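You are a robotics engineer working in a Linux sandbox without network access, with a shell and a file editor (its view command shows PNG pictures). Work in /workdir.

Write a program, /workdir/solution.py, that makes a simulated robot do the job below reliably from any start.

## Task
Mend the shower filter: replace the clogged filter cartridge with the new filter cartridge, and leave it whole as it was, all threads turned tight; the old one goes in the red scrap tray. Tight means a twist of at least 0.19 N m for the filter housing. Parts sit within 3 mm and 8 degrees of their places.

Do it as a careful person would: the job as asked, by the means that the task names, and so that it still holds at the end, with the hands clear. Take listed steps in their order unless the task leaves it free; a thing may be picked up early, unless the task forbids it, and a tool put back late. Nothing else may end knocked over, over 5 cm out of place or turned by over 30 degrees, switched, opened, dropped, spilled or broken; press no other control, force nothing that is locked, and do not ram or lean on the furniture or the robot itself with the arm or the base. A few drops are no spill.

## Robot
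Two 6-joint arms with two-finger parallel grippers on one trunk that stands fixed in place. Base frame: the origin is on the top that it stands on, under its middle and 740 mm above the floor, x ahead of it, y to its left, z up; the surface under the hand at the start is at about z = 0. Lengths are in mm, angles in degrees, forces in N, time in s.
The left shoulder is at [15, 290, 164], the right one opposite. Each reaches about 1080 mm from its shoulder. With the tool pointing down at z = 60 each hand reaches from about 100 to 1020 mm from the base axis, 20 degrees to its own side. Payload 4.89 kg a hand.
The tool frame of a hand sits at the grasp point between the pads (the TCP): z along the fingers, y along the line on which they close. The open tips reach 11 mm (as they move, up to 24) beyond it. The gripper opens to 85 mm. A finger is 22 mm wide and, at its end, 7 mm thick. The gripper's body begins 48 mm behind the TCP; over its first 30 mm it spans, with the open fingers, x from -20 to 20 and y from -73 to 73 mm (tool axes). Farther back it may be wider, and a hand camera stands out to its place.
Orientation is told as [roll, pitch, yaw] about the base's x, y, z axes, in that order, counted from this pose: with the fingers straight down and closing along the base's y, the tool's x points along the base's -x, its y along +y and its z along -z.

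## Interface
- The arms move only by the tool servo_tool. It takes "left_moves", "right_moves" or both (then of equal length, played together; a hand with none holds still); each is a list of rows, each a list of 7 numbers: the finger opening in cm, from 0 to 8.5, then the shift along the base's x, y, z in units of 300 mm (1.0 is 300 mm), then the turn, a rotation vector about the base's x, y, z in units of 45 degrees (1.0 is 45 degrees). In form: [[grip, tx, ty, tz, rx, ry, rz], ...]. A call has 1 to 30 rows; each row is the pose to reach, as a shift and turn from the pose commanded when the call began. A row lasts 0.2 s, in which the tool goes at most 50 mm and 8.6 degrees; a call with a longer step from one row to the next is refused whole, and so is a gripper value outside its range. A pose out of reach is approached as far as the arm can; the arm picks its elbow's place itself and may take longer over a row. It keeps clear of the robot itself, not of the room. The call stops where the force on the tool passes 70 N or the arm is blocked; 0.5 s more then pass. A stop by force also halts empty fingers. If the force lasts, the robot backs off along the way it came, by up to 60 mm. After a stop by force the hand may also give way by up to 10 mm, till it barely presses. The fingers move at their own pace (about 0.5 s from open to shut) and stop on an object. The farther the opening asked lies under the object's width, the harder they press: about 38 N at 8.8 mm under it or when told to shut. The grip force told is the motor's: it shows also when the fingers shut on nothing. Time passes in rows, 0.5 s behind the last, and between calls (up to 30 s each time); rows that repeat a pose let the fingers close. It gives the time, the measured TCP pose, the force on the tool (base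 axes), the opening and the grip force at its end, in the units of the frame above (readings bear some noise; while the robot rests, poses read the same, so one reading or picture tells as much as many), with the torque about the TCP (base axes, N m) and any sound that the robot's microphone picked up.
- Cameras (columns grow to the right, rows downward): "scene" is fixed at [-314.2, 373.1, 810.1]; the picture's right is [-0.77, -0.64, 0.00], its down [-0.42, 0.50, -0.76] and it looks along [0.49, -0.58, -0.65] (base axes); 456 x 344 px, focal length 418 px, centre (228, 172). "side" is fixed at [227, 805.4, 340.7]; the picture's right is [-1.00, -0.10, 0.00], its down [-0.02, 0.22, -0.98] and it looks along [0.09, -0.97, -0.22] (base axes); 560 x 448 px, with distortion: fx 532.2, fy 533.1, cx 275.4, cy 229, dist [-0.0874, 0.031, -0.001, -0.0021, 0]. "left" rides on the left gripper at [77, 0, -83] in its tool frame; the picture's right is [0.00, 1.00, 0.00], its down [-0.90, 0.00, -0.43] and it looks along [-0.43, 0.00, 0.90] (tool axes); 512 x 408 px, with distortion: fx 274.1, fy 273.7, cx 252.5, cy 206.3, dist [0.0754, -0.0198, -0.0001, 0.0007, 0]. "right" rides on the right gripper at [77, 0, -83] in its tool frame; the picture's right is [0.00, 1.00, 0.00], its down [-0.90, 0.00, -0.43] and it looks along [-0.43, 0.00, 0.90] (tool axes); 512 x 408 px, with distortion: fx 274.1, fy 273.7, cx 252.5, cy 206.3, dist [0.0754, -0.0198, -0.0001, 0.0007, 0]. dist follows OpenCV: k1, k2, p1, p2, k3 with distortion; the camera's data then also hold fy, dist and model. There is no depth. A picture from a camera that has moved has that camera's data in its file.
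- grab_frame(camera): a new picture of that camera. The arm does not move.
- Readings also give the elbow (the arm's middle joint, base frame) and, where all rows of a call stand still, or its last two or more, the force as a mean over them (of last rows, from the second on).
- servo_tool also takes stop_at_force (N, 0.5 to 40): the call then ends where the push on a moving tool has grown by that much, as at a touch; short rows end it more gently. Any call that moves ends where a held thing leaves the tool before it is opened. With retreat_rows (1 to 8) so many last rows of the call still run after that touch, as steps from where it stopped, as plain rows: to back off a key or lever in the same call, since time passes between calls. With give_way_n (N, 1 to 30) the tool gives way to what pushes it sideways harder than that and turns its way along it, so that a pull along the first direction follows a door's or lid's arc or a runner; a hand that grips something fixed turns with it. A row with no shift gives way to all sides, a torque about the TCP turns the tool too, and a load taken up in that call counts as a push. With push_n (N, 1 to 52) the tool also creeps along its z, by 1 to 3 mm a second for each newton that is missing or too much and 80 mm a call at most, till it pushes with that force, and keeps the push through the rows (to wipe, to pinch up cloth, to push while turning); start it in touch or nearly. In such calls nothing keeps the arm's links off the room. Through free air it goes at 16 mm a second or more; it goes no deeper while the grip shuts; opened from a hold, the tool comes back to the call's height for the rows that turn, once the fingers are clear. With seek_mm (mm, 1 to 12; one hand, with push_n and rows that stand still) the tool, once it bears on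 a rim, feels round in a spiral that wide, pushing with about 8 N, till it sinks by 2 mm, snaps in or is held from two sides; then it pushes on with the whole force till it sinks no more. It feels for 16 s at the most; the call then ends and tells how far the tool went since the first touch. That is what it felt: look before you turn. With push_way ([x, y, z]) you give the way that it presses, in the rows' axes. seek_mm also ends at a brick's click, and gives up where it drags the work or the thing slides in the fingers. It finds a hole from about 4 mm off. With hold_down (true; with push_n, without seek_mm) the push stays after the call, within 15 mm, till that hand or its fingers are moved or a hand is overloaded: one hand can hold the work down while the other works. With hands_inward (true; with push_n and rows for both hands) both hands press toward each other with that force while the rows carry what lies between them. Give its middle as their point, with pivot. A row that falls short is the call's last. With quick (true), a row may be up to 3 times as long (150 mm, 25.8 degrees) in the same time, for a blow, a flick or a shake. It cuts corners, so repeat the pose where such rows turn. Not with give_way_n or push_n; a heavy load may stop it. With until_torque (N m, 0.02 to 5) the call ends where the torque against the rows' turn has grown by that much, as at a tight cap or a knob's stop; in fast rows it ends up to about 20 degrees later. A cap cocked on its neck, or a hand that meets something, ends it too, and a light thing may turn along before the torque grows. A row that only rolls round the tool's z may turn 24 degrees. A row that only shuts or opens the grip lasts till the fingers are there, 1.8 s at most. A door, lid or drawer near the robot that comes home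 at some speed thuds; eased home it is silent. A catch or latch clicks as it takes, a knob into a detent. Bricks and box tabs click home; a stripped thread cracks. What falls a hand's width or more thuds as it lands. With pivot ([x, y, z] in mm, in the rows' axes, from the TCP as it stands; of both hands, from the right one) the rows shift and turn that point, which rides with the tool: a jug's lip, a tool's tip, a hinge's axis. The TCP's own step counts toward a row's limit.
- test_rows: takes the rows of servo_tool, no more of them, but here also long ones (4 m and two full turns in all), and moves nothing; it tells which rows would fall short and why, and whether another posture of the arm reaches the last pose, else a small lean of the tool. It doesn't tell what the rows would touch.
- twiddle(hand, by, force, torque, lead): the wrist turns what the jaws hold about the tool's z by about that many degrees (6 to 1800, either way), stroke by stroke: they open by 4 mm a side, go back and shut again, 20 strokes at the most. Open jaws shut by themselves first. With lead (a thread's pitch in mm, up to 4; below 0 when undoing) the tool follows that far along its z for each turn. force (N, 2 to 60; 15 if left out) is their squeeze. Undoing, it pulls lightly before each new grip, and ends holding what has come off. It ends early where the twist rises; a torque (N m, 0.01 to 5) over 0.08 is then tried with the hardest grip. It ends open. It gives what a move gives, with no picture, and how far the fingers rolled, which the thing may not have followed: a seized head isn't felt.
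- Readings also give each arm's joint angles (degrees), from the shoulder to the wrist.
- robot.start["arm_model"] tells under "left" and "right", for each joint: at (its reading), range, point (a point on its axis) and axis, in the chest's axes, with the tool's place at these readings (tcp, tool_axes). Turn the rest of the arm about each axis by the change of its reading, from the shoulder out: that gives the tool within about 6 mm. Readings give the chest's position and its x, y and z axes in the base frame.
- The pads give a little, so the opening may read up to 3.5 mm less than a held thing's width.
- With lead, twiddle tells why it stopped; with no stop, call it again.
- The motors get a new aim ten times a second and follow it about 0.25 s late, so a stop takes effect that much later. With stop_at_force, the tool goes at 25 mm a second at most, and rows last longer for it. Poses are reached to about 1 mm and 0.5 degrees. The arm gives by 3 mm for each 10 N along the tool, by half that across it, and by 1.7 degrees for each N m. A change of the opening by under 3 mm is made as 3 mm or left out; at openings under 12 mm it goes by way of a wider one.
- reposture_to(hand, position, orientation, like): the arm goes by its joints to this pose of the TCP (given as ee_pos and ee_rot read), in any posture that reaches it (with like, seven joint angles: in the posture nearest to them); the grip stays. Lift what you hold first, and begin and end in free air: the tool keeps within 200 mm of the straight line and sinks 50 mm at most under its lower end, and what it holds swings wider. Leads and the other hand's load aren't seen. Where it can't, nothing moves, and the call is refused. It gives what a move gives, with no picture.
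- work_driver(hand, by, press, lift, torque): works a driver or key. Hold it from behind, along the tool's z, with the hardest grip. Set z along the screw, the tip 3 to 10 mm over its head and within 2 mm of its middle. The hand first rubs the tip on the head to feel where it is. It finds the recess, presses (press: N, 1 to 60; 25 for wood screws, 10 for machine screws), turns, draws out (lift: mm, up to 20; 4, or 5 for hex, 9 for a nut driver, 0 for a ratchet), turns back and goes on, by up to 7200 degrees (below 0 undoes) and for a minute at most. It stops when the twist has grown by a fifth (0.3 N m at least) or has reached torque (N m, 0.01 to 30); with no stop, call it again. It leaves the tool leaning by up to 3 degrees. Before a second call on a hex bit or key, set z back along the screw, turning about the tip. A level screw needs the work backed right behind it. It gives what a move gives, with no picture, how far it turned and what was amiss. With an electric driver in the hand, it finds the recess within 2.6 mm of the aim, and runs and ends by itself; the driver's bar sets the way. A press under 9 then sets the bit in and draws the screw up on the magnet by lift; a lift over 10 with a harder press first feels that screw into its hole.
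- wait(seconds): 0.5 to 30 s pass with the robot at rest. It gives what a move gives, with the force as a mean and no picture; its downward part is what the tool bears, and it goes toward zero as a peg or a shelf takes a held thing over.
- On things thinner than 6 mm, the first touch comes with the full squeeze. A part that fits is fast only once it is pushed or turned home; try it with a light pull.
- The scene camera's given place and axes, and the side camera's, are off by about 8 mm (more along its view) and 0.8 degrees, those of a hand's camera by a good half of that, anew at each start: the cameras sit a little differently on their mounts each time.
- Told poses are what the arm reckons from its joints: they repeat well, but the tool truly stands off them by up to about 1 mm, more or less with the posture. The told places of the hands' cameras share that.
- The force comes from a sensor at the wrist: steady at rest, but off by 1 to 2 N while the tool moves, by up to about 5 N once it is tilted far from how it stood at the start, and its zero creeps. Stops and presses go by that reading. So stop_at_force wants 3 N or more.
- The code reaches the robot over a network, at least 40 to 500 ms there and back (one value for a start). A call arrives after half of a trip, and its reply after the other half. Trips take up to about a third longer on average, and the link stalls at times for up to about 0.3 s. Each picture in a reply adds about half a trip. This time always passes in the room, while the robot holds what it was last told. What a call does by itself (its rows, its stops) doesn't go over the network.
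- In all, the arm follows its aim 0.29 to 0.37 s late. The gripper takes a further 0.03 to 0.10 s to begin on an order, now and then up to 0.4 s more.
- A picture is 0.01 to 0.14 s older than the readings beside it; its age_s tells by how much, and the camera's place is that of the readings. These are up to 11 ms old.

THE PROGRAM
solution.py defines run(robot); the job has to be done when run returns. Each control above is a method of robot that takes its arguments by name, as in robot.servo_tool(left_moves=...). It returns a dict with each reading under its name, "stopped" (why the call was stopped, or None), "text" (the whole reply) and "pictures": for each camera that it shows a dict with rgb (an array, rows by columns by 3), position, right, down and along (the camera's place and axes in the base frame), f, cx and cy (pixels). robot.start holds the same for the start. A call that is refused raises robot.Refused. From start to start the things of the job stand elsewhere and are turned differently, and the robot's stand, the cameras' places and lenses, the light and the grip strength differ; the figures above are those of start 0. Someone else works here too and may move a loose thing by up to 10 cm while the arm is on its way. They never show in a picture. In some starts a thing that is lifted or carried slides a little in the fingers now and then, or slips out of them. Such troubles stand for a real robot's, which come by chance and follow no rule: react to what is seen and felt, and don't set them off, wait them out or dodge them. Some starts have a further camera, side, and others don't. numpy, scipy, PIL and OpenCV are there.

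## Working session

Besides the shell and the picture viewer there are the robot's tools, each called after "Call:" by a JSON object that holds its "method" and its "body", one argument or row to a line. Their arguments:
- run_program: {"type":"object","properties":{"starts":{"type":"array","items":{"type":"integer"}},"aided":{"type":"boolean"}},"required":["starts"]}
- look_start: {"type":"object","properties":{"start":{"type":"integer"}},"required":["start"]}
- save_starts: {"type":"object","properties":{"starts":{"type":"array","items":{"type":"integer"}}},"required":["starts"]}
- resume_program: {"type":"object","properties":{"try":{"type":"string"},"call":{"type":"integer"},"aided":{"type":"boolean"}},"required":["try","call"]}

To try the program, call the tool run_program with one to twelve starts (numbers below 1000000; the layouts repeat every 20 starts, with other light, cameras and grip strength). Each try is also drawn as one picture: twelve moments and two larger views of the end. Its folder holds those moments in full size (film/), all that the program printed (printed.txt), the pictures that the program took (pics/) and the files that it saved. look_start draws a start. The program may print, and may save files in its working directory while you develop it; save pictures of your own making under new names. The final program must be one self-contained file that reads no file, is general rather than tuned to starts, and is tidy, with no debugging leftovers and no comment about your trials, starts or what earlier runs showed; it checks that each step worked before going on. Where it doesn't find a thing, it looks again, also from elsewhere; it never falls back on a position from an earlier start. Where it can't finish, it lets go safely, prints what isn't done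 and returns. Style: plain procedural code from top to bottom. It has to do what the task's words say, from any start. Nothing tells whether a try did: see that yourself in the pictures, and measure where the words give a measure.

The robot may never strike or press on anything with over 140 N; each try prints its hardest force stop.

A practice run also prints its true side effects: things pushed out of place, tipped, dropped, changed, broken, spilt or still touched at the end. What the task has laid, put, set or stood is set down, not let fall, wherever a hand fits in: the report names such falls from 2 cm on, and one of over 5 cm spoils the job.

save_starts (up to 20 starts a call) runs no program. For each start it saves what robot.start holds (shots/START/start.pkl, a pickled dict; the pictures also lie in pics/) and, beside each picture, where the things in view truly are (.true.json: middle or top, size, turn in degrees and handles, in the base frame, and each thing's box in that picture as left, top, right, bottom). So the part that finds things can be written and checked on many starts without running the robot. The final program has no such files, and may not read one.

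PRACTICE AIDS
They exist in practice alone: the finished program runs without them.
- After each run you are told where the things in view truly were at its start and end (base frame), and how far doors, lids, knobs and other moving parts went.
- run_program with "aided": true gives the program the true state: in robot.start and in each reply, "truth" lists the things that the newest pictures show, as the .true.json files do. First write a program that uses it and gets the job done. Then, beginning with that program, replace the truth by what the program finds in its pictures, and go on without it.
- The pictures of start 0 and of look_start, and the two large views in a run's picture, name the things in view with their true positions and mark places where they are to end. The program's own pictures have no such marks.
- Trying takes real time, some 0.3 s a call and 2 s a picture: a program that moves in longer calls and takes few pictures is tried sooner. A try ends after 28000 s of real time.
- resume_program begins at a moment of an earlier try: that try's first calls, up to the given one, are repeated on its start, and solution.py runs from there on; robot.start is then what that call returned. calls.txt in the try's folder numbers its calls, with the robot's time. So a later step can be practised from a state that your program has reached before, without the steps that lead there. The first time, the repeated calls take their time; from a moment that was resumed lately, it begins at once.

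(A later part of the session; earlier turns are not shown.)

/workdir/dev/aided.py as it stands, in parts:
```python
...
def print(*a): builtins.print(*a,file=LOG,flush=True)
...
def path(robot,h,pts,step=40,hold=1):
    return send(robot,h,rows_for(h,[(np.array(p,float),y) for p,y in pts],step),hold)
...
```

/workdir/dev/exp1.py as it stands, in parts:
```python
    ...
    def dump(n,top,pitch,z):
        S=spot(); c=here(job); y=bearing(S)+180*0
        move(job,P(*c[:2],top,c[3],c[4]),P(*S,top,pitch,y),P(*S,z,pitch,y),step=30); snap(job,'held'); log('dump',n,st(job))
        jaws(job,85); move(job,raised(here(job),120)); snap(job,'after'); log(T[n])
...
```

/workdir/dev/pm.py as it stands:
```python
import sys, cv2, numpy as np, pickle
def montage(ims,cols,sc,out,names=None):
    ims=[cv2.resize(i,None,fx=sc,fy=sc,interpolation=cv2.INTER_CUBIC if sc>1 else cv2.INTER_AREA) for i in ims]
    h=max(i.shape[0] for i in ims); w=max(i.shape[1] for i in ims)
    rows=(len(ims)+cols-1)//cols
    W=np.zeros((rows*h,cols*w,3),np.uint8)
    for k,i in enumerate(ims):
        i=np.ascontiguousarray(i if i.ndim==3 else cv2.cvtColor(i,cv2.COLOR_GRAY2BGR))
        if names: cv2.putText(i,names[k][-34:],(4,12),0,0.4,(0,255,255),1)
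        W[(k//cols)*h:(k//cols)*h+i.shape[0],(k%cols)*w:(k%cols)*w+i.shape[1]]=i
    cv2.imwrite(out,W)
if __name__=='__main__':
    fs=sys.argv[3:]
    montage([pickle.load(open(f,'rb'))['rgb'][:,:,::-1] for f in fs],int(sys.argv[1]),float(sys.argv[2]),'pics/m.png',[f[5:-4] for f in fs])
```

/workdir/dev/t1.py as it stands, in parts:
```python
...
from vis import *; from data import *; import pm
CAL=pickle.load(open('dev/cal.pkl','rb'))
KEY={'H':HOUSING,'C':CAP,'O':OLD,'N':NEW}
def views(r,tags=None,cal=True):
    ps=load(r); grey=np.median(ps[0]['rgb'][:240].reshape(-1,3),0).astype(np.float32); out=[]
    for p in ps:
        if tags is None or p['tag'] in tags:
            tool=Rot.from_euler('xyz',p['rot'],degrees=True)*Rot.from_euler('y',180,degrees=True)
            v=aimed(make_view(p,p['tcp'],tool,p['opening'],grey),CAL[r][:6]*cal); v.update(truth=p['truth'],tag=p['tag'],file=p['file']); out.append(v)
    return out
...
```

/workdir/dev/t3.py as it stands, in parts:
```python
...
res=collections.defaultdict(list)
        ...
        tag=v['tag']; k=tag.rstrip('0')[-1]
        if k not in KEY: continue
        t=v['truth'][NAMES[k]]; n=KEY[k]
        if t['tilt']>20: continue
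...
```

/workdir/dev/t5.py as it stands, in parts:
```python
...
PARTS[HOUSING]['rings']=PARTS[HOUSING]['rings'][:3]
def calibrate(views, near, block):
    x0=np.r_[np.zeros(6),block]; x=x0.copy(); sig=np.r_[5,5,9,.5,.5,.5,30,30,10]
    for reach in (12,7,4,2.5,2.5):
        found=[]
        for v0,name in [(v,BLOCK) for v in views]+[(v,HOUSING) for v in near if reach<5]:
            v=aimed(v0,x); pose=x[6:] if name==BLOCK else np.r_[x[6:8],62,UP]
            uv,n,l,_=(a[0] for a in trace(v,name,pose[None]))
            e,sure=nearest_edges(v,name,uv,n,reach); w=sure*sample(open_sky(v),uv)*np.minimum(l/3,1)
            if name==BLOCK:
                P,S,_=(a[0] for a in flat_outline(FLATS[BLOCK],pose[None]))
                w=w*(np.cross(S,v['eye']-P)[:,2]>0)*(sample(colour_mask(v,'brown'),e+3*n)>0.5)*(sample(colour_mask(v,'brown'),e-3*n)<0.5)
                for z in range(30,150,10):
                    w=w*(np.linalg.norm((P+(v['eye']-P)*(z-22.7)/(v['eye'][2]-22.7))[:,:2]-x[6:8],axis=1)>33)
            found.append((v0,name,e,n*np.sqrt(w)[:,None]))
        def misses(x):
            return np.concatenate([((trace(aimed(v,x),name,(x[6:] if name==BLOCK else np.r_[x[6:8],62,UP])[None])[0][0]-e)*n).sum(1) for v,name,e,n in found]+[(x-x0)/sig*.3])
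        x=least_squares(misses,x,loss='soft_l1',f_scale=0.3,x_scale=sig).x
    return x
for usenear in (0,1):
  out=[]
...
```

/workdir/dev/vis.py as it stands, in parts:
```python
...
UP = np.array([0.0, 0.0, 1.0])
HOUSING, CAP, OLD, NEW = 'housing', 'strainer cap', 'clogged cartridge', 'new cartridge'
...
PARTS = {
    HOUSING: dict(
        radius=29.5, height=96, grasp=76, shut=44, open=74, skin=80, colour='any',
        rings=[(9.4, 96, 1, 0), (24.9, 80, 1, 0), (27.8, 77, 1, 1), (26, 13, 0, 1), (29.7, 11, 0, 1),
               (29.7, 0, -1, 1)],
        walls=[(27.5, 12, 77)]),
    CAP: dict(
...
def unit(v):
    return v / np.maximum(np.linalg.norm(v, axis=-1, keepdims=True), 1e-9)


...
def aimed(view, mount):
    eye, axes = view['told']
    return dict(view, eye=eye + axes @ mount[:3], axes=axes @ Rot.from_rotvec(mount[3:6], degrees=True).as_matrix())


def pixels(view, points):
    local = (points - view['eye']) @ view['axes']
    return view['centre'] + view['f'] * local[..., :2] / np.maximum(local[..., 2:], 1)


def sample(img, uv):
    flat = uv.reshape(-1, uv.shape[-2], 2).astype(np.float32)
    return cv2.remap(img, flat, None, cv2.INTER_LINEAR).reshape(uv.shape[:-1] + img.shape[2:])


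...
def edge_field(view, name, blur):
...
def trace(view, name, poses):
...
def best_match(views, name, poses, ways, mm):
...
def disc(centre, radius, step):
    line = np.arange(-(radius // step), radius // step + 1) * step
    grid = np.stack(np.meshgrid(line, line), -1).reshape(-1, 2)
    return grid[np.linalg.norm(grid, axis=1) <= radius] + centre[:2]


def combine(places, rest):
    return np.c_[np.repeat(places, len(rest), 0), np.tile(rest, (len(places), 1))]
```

```bash
cd /workdir && for r in runs/012_start109 runs/012_start113 runs/012_start102; do cut -c1-220 $r/log.txt; echo; done; python3 dev/pm.py 4 0.95 runs/012_start109/p0[1-9]* runs/012_start109/p1[0-9]* runs/012_start109/p2[0-5]* && cp pics/m.png pics/m1.png; python3 dev/pm.py 3 1.3 runs/012_start*/p*sideH* && cp pics/m.png pics/m2.png
```

```text
['stopped', 'text', 'taken', 'truth', 'pictures']
[ 2.556e+02 -2.970e+01  1.582e+02 -1.000e-01  1.958e+02] F=[0.7, -0.5, -1.6] op=54.7 gf=38.2 None
[ 285.2 -194.6  198.4  -42.1   19.9] F=[2.6, -2.1, 0.9] op=85.1 gf=0.2 None
[ 284.8 -195.1  135.1  -30.2   20.5] F=[2.2, -1.6, 1.2] op=85.1 gf=0.0 None
{'name': 'filter housing', 'centre': [265.0, -202.0, 29.0], 'size': [59.0, 58.0, 96.0], 'yaw': -64.0, 'tilt': 91, 'foot_top_z': [-7.0, 65.0]}
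dump strainer cap [285.1 134.6  75.   64.8  55.2] F=[1.3, 1.1, -0.3] op=40.3 gf=18.9 None
{'name': 'strainer cap', 'centre': [264.0, 104.0, 6.0], 'size': [42.0, 42.0, 13.0], 'yaw': -80.0, 'tilt': 0, 'foot_top_z': [0.0, 13.0]}
dump clogged filter cartridge [ 135.2 -120.3   70.    49.9   50.3] F=[0.8, 0.5, -0.7] op=41.6 gf=33.1 None
{'name': 'clogged filter cartridge', 'centre': [133.0, -121.0, 21.0], 'size': [42.0, 42.0, 80.0], 'yaw': -38.0, 'tilt': 90, 'foot_top_z': [-9.0, 51.0]}
reach 0 [0, 0, 0, 0, 0, 0, 0, 0, 0, 0, 0, 0]
reach 30 [0, 0, 0, 0, 0, 0, 1, 1, 1, 1, 0, 0]
reach 45 [0, 0, 0, 0, 0, 1, 1, 1, 1, 1, 0, 0]
reach -30 [1, 1, 1, 1, 0, 0, 0, 0, 0, 0, 0, 1]

['stopped', 'text', 'taken', 'truth', 'pictures']
[ 2.048e+02 -3.000e+01  1.571e+02 -2.000e-01  2.011e+02] F=[0.3, -0.2, -1.2] op=54.8 gf=41.3 None
[116.7 259.7 113.9 -45.9  73.8] F=[-0.4, -0.5, -1.5] op=84.8 gf=0.1 None
[119.8 255.3  74.9 -30.   73.7] F=[-0.5, -0.1, -0.2] op=84.8 gf=0.0 None
{'name': 'filter housing', 'centre': [110.0, 220.0, 48.0], 'size': [59.0, 58.0, 96.0], 'yaw': -94.0, 'tilt': 0, 'foot_top_z': [0.0, 96.0]}
dump strainer cap [149.9 105.   75.7  64.8  65.5] F=[3.9, 0.8, -0.2] op=41.2 gf=16.7 None
{'name': 'strainer cap', 'centre': [131.0, 65.0, 6.0], 'size': [42.0, 42.0, 13.0], 'yaw': -67.0, 'tilt': 0, 'foot_top_z': [0.0, 13.0]}
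dump clogged filter cartridge [ 230.5 -141.   199.5   37.    33. ] F=[1.5, -0.4, -0.5] op=32.0 gf=0.1 None
{'name': 'clogged filter cartridge', 'centre': [174.0, -161.0, 21.0], 'size': [42.0, 42.0, 80.0], 'yaw': -46.0, 'tilt': 90, 'foot_top_z': [-2.0, 45.0]}
reach 0 [1, 1, 1, 1, 1, 1, 1, 1, 1, 1, 1, 1]
reach 30 [1, 1, 1, 1, 1, 1, 1, 1, 1, 1, 1, 1]
reach 45 [0, 0, 1, 1, 1, 1, 1, 1, 1, 1, 1, 1]
reach -30 [1, 1, 1, 1, 1, 1, 1, 1, 1, 1, 1, 1]

['stopped', 'text', 'taken', 'truth', 'pictures']
[ 3.546e+02  7.010e+01  1.587e+02 -3.000e-01  1.959e+02] F=[-0.1, -0.1, -1.6] op=55.2 gf=25.1 None
[179.9  89.9  70.3 -44.7  62.2] F=[-1.0, -0.5, -0.7] op=84.8 gf=0.0 None
[180.2  89.7  75.1 -29.8  62.2] F=[-0.5, -0.1, 0.1] op=84.8 gf=0.1 None
{'name': 'filter housing', 'centre': [175.0, 75.0, 29.0], 'size': [59.0, 58.0, 96.0], 'yaw': -24.0, 'tilt': 91, 'foot_top_z': [-9.0, 66.0]}
dump strainer cap [ 179.9 -104.8   74.7   65.1   46.1] F=[-0.3, 0.9, 1.4] op=40.4 gf=8.2 None
{'name': 'strainer cap', 'centre': [144.0, -142.0, 6.0], 'size': [42.0, 42.0, 13.0], 'yaw': -88.0, 'tilt': 0, 'foot_top_z': [0.0, 13.0]}
dump clogged filter cartridge [155.1 189.8 199.7  42.4  68.3] F=[-0.3, 0.0, 0.2] op=41.6 gf=23.5 None
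{'name': 'clogged filter cartridge', 'centre': [138.0, 146.0, 40.0], 'size': [42.0, 42.0, 80.0], 'yaw': -68.0, 'tilt': 0, 'foot_top_z': [0.0, 80.0]}
reach 0 [1, 1, 1, 1, 1, 1, 1, 1, 1, 1, 1, 1]
reach 30 [1, 1, 1, 1, 1, 1, 1, 1, 1, 1, 1, 1]
reach 45 [1, 1, 1, 1, 1, 1, 1, 1, 1, 1, 1, 1]
reach -30 [1, 1, 1, 1, 1, 1, 1, 1, 1, 1, 1, 1]
```

View /workdir/pics/m1.png

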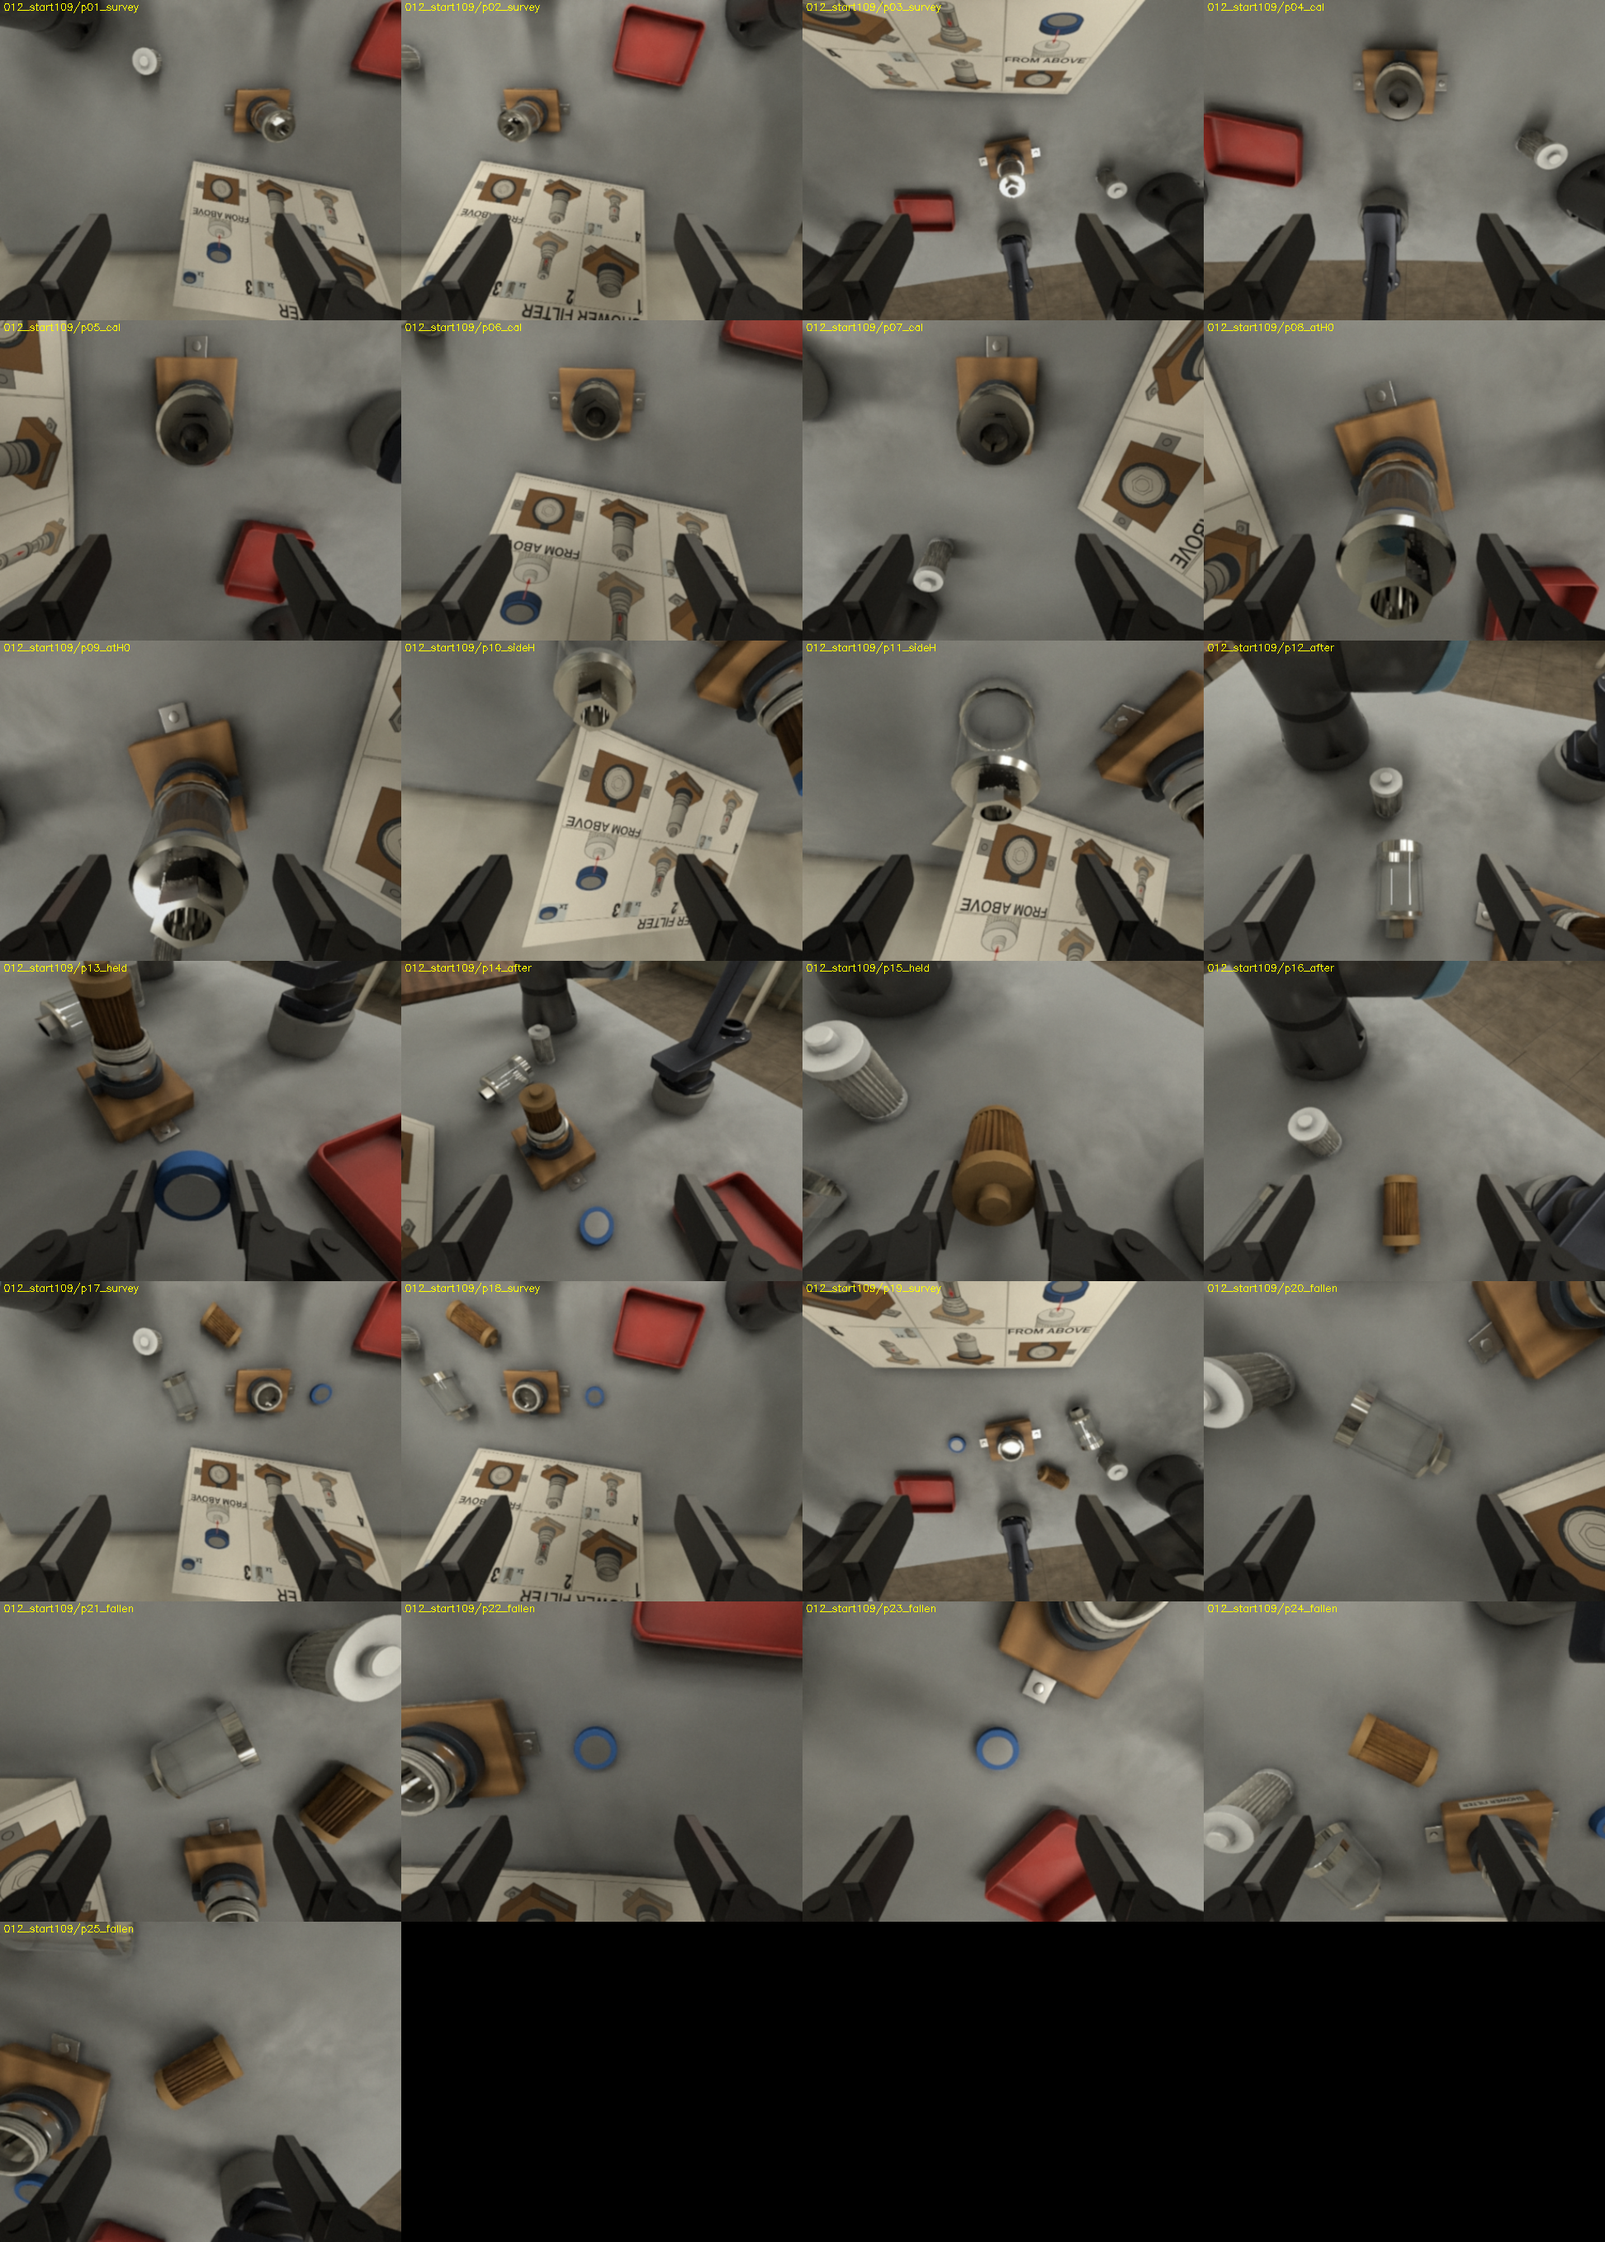

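View /workdir/pics/m2.png

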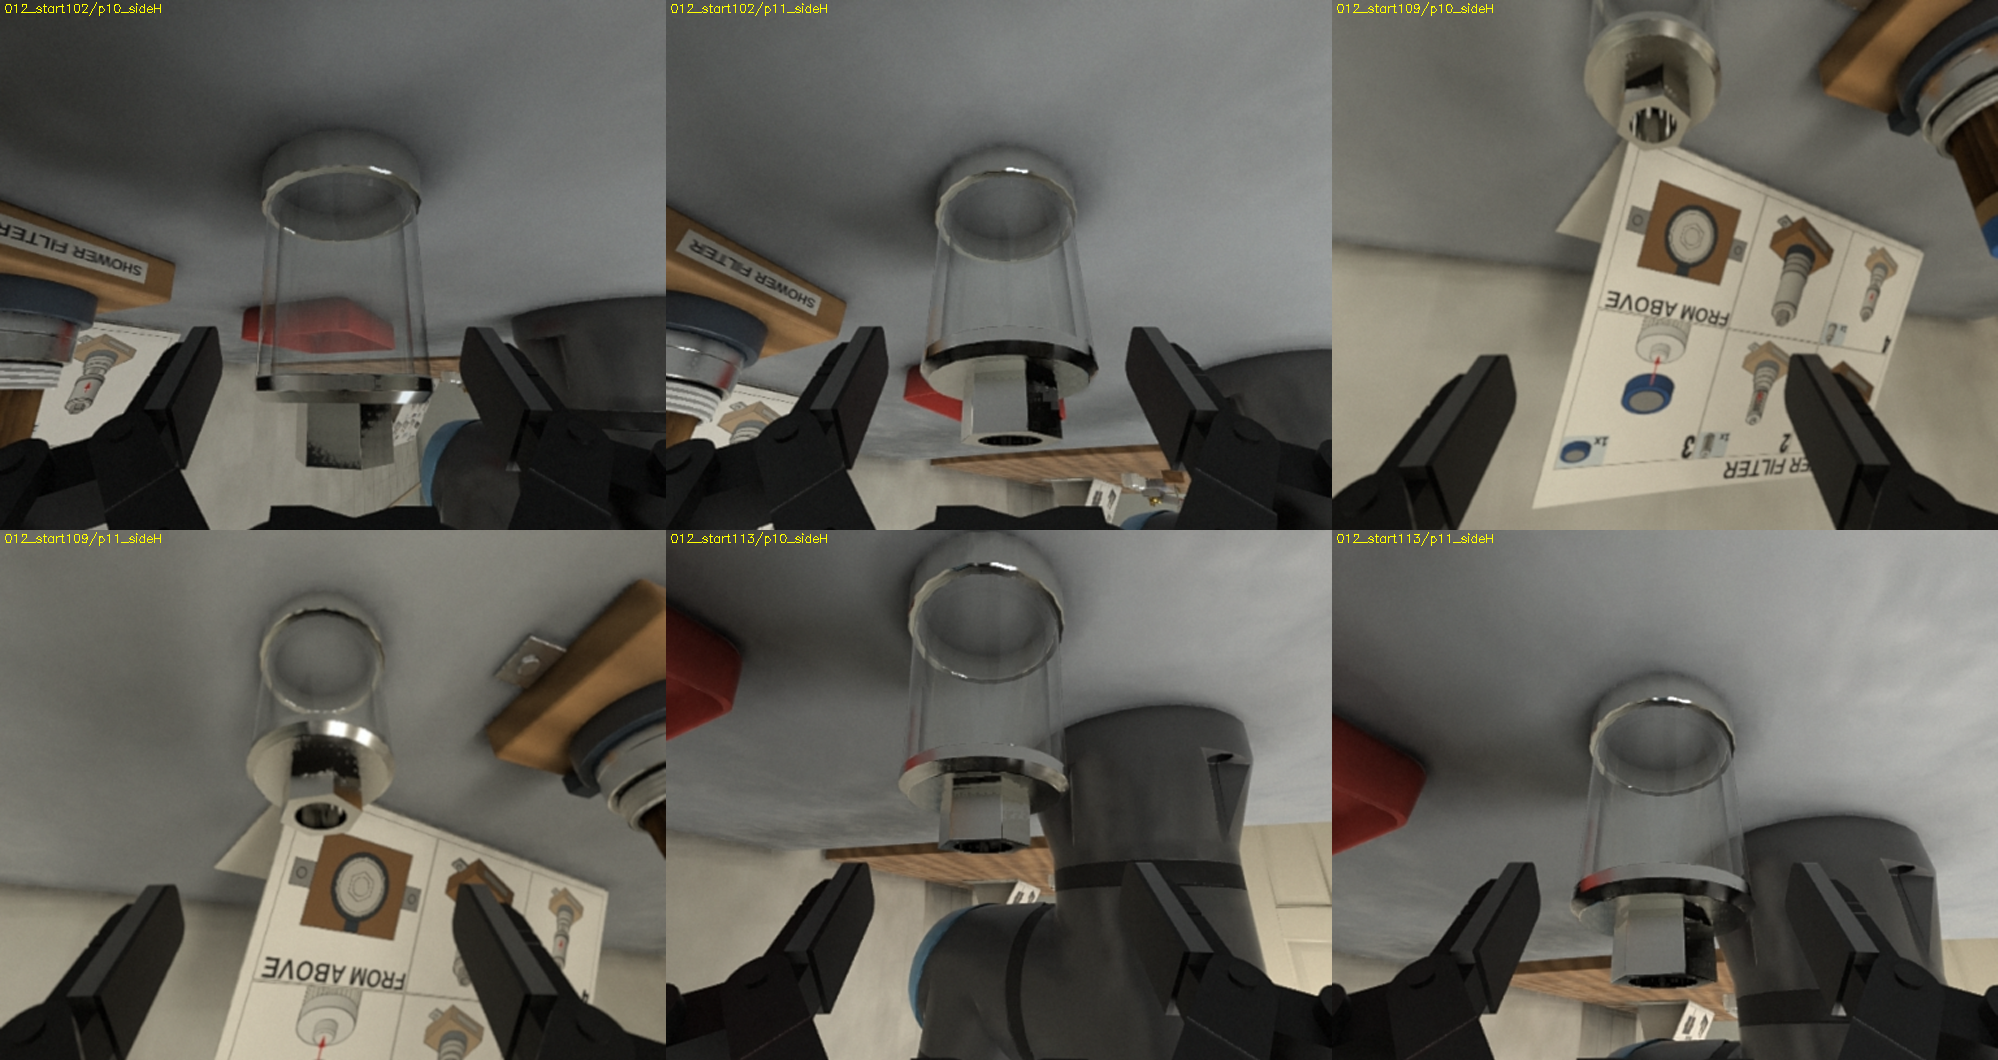

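```bash
cd /workdir && cat > dev/t6.py <<'EOF'
import sys; sys.path.insert(0,'dev')
from t1 import *
np.set_printoptions(precision=2,suppress=True,linewidth=200)
src=open('dev/t5.py').read(); exec(src[src.index('def calibrate'):src.index('for usenear')])
full=PARTS[HOUSING]['rings']; PARTS[HOUSING]['rings']=full[:3]
ims=[]
for r in sorted(glob.glob('runs/012*')):
    CAL[r]=np.zeros(13); vs=views(r,None,False); A=np.array(vs[0]['truth'][NAMES['H']]['centre'][:2])
    x=calibrate(vs[:9],vs[7:9],np.r_[A+[5,-4],2]); CAL[r][:6]=x[:6]; CAL[r][7:9]=x[6:8]; print(r,x[:6],x[6:8]-A)
    sv=[aimed(v,x) for v in vs if v['tag']=='sideH']; t=sv[0]['truth'][NAMES['H']]['centre']
    if r.endswith('109'): continue
    for v in sv:
        C=np.array([t[0],t[1],0.])+np.r_[x[6:8]-A,0]; u=unit((v['eye']-C)*[1,1,0]); w=np.cross(UP,u)
        d=np.linalg.norm((v['eye']-C)[:2]); c=28/d
        a,z=np.meshgrid(np.arange(-35,35,1/7),np.arange(102,-12,-1/7))
        X=C+a[...,None]*w*np.sqrt(1-c*c)+z[...,None]*UP+u*c*28
        im=np.clip(sample(v['img'],pixels(v,X))[...,::-1]*170,0,255).astype(np.uint8).copy()
        for k in range(0,100,10): cv2.line(im,(0,(102-k)*7),(25,(102-k)*7),(0,255,255)); cv2.putText(im,str(k),(0,(102-k)*7-2),0,0.4,(0,255,255))
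        for k in (-30,-28,28,30): cv2.line(im,((k+35)*7,0),((k+35)*7,800),(0,255,0) if abs(k)==28 else (255,0,0))
        ims.append(im)
pickle.dump(CAL,open('dev/cal.pkl','wb'))
pm.montage(ims,4,1,'pics/m.png')
EOF
python3 dev/t6.py
```

```text
runs/012_start102 [-4.99  0.59 -8.01 -0.35  0.27 -0.11] [-0.23 -0.42]
runs/012_start109 [ 3.31 -4.1   5.1   0.14  0.12  0.08] [-0.98 -0.77]
runs/012_start113 [-0.8  -0.03 -3.98 -0.11  0.05 -0.08] [0.2  0.44]
```

View /workdir/pics/m.png

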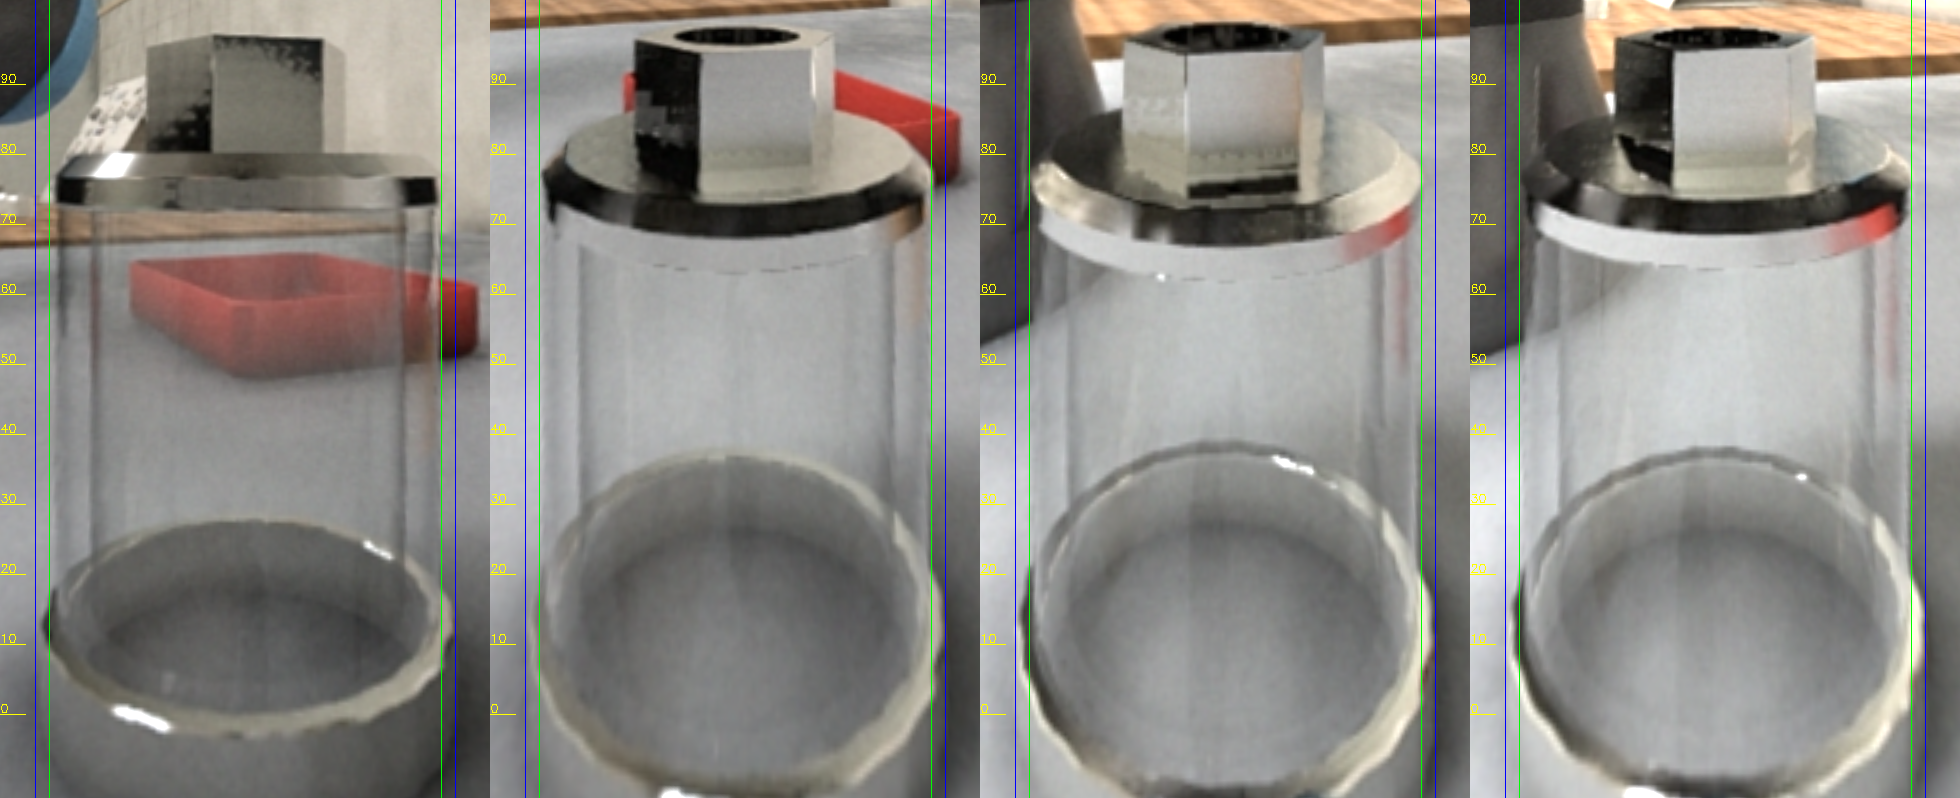

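```bash
cd /workdir && cat > dev/t7.py <<'EOF'
from t1 import *
np.set_printoptions(precision=2,suppress=True,linewidth=200)
XY=np.eye(6)[:2]*10
PARTS[HOUSING]['rings']=[(9.4,96,1,0),(24.9,80,1,0),(27.7,77,1,1)]
sets={'side':[], 'top':[], 'hover':[]}
for r in RUNS[:12]+sorted(glob.glob('runs/012*')):
    for v in views(r,['sideH','atH','hoverH']):
        t=v['truth'][NAMES['H']]
        if np.hypot(*(t['centre'][:2]-v['tcp'][:2]))>10 and v['tag']!='sideH': continue
        p,s=best_match([v],HOUSING,combine(disc(np.array(t['centre']),3,0.5),[[0,0,0,1]]),XY,1)
        sets[{'sideH':'side','atH':'top','hoverH':'hover'}[v['tag']]].append((v,p))
rs=np.arange(24,31,0.33); hs=np.arange(20,-3,-0.5); ims=[]
for k,l in sets.items():
    acc=np.zeros((len(hs),len(rs)))
    for v,p in l:
        f=edge_field(v,HOUSING,0.7)
        for j,rr in enumerate(rs):
            PARTS['x']=dict(radius=29,skin=0,rings=[(rr,0,0,1)],walls=[])
            uv,n,L,_=trace(v,'x',p+hs[:,None]*np.eye(6)[2]); n=np.stack([n[...,0]**2-n[...,1]**2,2*n.prod(-1)],-1)
            acc[:,j]+=(sample(f,uv)*n).sum(-1).mean(1)/len(l)
    ims.append(acc)
ims.append(np.min(ims,0))
for a in ims:
    mx=(a==cv2.dilate(a,np.ones((5,5))))&(a>0.2); print([(round(rs[x],1),hs[y],round(a[y,x],2)) for y,x in zip(*np.nonzero(mx))])
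EOF
python3 dev/t7.py | sed 's/np.float64//g'
```

```text
[((27.3), (14.5), (0.59)), ((29.3), (14.0), (0.62)), ((28.3), (11.5), (0.58)), ((27.0), (10.5), (0.58)), ((28.0), (1.5), (0.52)), ((30.9), (0.0), (0.49)), ((25.6), (-2.5), (0.47))]
[((24.3), (20.0), (0.42)), ((28.9), (20.0), (0.7)), ((30.3), (18.0), (0.79)), ((26.6), (16.0), (0.86)), ((28.9), (14.0), (0.79)), ((28.6), (12.5), (0.79)), ((29.6), (11.0), (0.82)), ((25.3), (10.5), (0.84)), ((29.3), (9.5), (0.81)), ((26.3), (5.0), (0.66)), ((26.6), (0.0), (0.69)), ((24.0), (-1.5), (0.69)), ((30.9), (-2.5), (0.54))]
[((24.0), (20.0), (0.51)), ((29.9), (19.5), (0.68)), ((29.6), (18.0), (0.68)), ((26.3), (16.5), (0.88)), ((25.6), (11.5), (0.88)), ((29.6), (8.0), (0.71)), ((28.3), (0.0), (0.67)), ((30.9), (-2.5), (0.53))]
[((27.3), (14.5), (0.59)), ((29.3), (14.0), (0.62)), ((28.3), (11.5), (0.58)), ((27.0), (11.0), (0.57)), ((28.0), (1.5), (0.52)), ((30.9), (-1.0), (0.46)), ((25.6), (-2.5), (0.47)), ((28.9), (-2.5), (0.42))]
```

```bash
cd /workdir && python3 - <<'EOF'
s=open('dev/vis.py').read()
s=s.replace("""rings=[(9.4, 96, 1, 0), (24.9, 80, 1, 0), (27.8, 77, 1, 1), (26, 13, 0, 1), (29.7, 11, 0, 1),
               (29.7, 0, -1, 1)],
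        walls=[(27.5, 12, 77)]),""","""rings=[(9.4, 96, 1, 0), (13.3, 96, 1, 1), (24.9, 80, 1, 1), (27.7, 77, 1, 1), (26.7, 15.7, 0, 1),
               (29.1, 13.5, 0, 1), (28.6, 0.5, -1, 1)],
        walls=[(28.9, 0, 14), (27.3, 16, 77), (13.3, 80, 96)]),""")
open('dev/vis.py','w').write(s)
t=open('dev/t3.py').read()
t=t.replace("        if k not in KEY: continue\n","        if k not in KEY or tag not in sys.argv[1:]: continue\n")
t+="\nfor k in res:\n    if k.startswith('held'): print(k); print(np.array(res[k])[:,[0,2,3,5,6,7,9]].T)\n"
open('dev/t3.py','w').write(t)
EOF
(OMP_NUM_THREADS=1 python3 dev/t3.py heldH atH hoverH > /tmp/a.txt 2>&1 &  OMP_NUM_THREADS=1 python3 dev/t3.py heldC heldN > /tmp/b.txt 2>&1; wait); cat /tmp/a.txt /tmp/b.txt
```

```text
heldH 35 mean [-1.2  0.1  0.5  0.8 -0.   6.   0.1 -0.1  0.   1. ] sd [2.4 0.6 0.7 1.3 0.4 0.3 0.3 0.6 0.4 0.7] min [-7.3 -1.1 -1.1 -1.3 -1.3  5.4  0.  -1.4 -0.8 -0. ] max [2.7 1.6 2.2 5.2 1.  6.8 1.  0.9 1.  2.3]
hoverHt 18 mean [-0.2 -0.2  7.1  2.2  0. ] sd [0.6 0.7 0.3 0.4 0. ] min [-1.  -1.2  6.5  1.5  0. ] max [0.8 1.4 7.7 3.1 0. ]
atHt 18 mean [-0.2 -0.2  6.1  2.3  0.1] sd [0.6 0.6 0.4 0.4 0.3] min [-1.  -1.2  5.3  1.7 -0.6] max [1.  1.  6.8 3.5 0.5]
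heldH
[[-0.1  1.5 -1.1 -5.4 -1.  -5.  -0.2 -1.2 -0.6 -0.5 -0.6 -5.4  0.8  2.7 -0.2 -4.4 -0.6  1.8 -0.4 -2.5  1.2  1.3  0.1 -2.7 -0.7 -0.3 -1.3  0.9  0.9 -1.1 -5.4 -4.3 -3.7  0.8 -7.3]
 [ 0.7 -0.1  0.7 -0.   2.2  0.4  0.7 -0.5  1.   0.3  0.5 -0.6  1.1 -0.6  0.4  0.1  0.3  0.3  0.8  0.4  0.6 -1.1  1.8  0.5  1.1 -0.2  1.3  0.8  0.5  1.3  0.2  1.3  0.2  0.4 -0.1]
 [-0.2 -0.6  0.2  2.8  0.2  2.7 -0.   0.   0.   0.2  0.2  2.3  0.1 -1.3  0.   2.9  0.2 -0.8  0.4  1.6  0.1  0.1  0.3  1.5  0.3 -0.2 -0.1  0.2  0.2  0.5  2.6  3.   1.8  0.1  5.2]
 [ 6.   6.1  6.2  6.   5.8  6.   5.8  6.4  6.1  6.   6.   6.2  6.1  5.6  5.9  6.   6.1  5.4  5.6  5.4  6.3  6.6  5.5  6.3  6.8  6.   5.9  5.8  5.7  6.2  6.   6.1  5.5  5.9  5.6]
 [ 0.   0.   0.   1.   0.   1.   0.   0.   0.   0.   0.   0.   0.   0.   1.   1.   0.   0.   0.   0.   0.   0.   0.   0.   0.   0.   0.   0.   0.   1.   0.   0.   0.   0.   0. ]
 [ 0.1  0.3 -0.5 -0.7  0.1 -0.1 -0.2 -1.4 -0.6  0.4 -0.4 -1.3  0.1  0.6 -0.2 -0.1 -0.4  0.9  0.5 -0.3  0.5 -0.4  0.7 -0.9  0.5 -0.7 -0.9 -0.1  0.   0.2  0.1 -0.2 -1.2 -0.2  0.3]
 [ 1.3  0.9  1.6  1.1  2.2  0.9  1.  -0.   1.7  1.   2.3  0.1  1.8  0.3  1.3  0.9 -0.   0.5  1.7  0.7  1.2  0.3  2.1  0.9  1.4  0.1  2.   0.9  0.5  1.6  0.1  1.   0.1  1.3  0.2]]
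heldC 35 mean [-1.6  0.1  1.6  1.5 -0.   9.   0.3 -0.2 -0.   0.4] sd [1.3 0.5 1.4 1.1 0.1 0.5 0.6 0.4 0.4 0.6] min [-4.2 -1.  -0.6  0.1 -0.2  8.   0.  -1.  -0.7 -0.5] max [0.6 1.1 4.2 5.1 0.2 9.5 3.  0.6 0.5 3.3]
heldN 17 mean [-0.6  0.3  0.7  0.3 -0.1  7.3  0.1 -0.2  0.1  0.6] sd [1.  0.5 0.8 0.2 0.2 0.3 0.3 0.6 0.4 0.8] min [-2.  -0.8 -0.3 -0.  -0.7  6.8  0.  -0.8 -0.9 -0.4] max [1.4 1.1 3.5 0.6 0.3 8.1 1.  1.1 0.7 3.1]
heldC
[[-0.7 -2.8 -1.4 -3.7 -1.2 -3.6 -0.6 -3.2 -1.  -4.  -0.7 -4.2 -0.  -1.7  0.1 -2.  -1.1 -2.8 -0.8 -1.9  0.6 -0.8 -0.1 -2.1 -0.8 -2.8 -1.7  0.2 -2.  -2.2 -4.  -0.2 -2.2  0.3 -1.5]
 [-0.6  3.4  0.4  3.5  0.9  3.9  0.8  3.4  1.6  3.7  0.3  4.2 -0.2  1.4 -0.3  3.8  0.4  2.5  0.3  2.9  0.1  2.3  1.   1.5  0.7  3.6  0.3 -0.3  2.2  1.1  2.5 -0.3  1.7  0.6  2.3]
 [ 0.2  1.8  1.   2.3  0.4  2.   0.4  2.1  0.1  3.2  1.   2.9  0.3  2.6  0.3  5.1  1.2  2.6  1.3  2.1  0.6  1.5  0.9  1.   0.6  2.   0.7  0.5  3.1  1.   2.9  1.1  2.2  1.2  1.7]
 [ 9.5  9.   9.4  8.5  9.1  8.2  9.4  8.5  9.2  8.   9.1  9.   9.4  8.6  9.5  8.1  9.3  9.2  9.5  8.6  9.5  8.9  9.4  8.6  9.2  8.5  9.3  9.2  8.4  9.5  8.2  9.3  8.   9.3  8.9]
 [ 1.   0.   0.   0.   1.   0.   0.   0.   0.   0.   1.   0.   1.   1.   1.   3.   0.   0.   1.   0.   0.   0.   0.   1.   0.   0.   0.   0.   0.   0.   1.   0.   0.   0.   0. ]
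 [-0.3 -0.   0.1 -0.3  0.6 -0.3 -0.2  0.3  0.4 -1.  -0.3  0.1 -0.1 -0.6 -0.  -0.3  0.3 -0.1 -0.3  0.4  0.2 -0.  -0.1 -0.2 -0.2 -0.4 -0.5  0.  -1.  -0.6 -0.5  0.2 -0.4 -0.  -0.4]
 [ 0.4  0.5  0.1  0.3  1.   0.6  0.4  0.7  0.9  0.   0.6 -0.   0.1 -0.1  0.2  3.3  0.1  0.   0.4  0.6  0.1 -0.2  0.8  0.2  0.8  0.4  0.8 -0.1 -0.5  0.3  0.3  0.2  0.1  0.4  0.7]]
heldN
[[ 0.1 -1.5 -2.  -1.1 -1.4 -0.4  1.4 -0.5 -1.7 -1.1  0.1 -0.9 -1.5  0.1 -1.6 -0.1  1.3]
 [ 0.5  0.4  1.4  0.7  0.4 -0.3  3.5  0.   1.2  1.5 -0.3  0.6  0.7  0.5  0.9  0.2  0.8]
 [ 0.   0.2  0.4  0.3  0.5  0.2 -0.   0.4  0.   0.3  0.2  0.4  0.5  0.4  0.6  0.1  0.1]
 [ 7.5  7.2  6.8  7.1  7.6  7.   7.6  7.2  7.3  8.1  7.   7.   7.8  7.3  7.5  7.8  6.8]
 [ 0.   0.   1.   0.   0.   0.   0.   0.   0.   0.   0.   0.   1.   0.   0.   0.   0. ]
 [ 0.6 -0.6 -0.5 -0.7 -0.2  0.2  0.9 -0.4 -0.8 -0.7 -0.5 -0.7 -0.3 -0.6  0.   0.2  1.1]
 [ 0.7  0.6  1.2 -0.   0.2  0.4  3.1 -0.2  1.1  1.2 -0.4  0.3  0.3  0.3  0.7 -0.3  0.9]]
```

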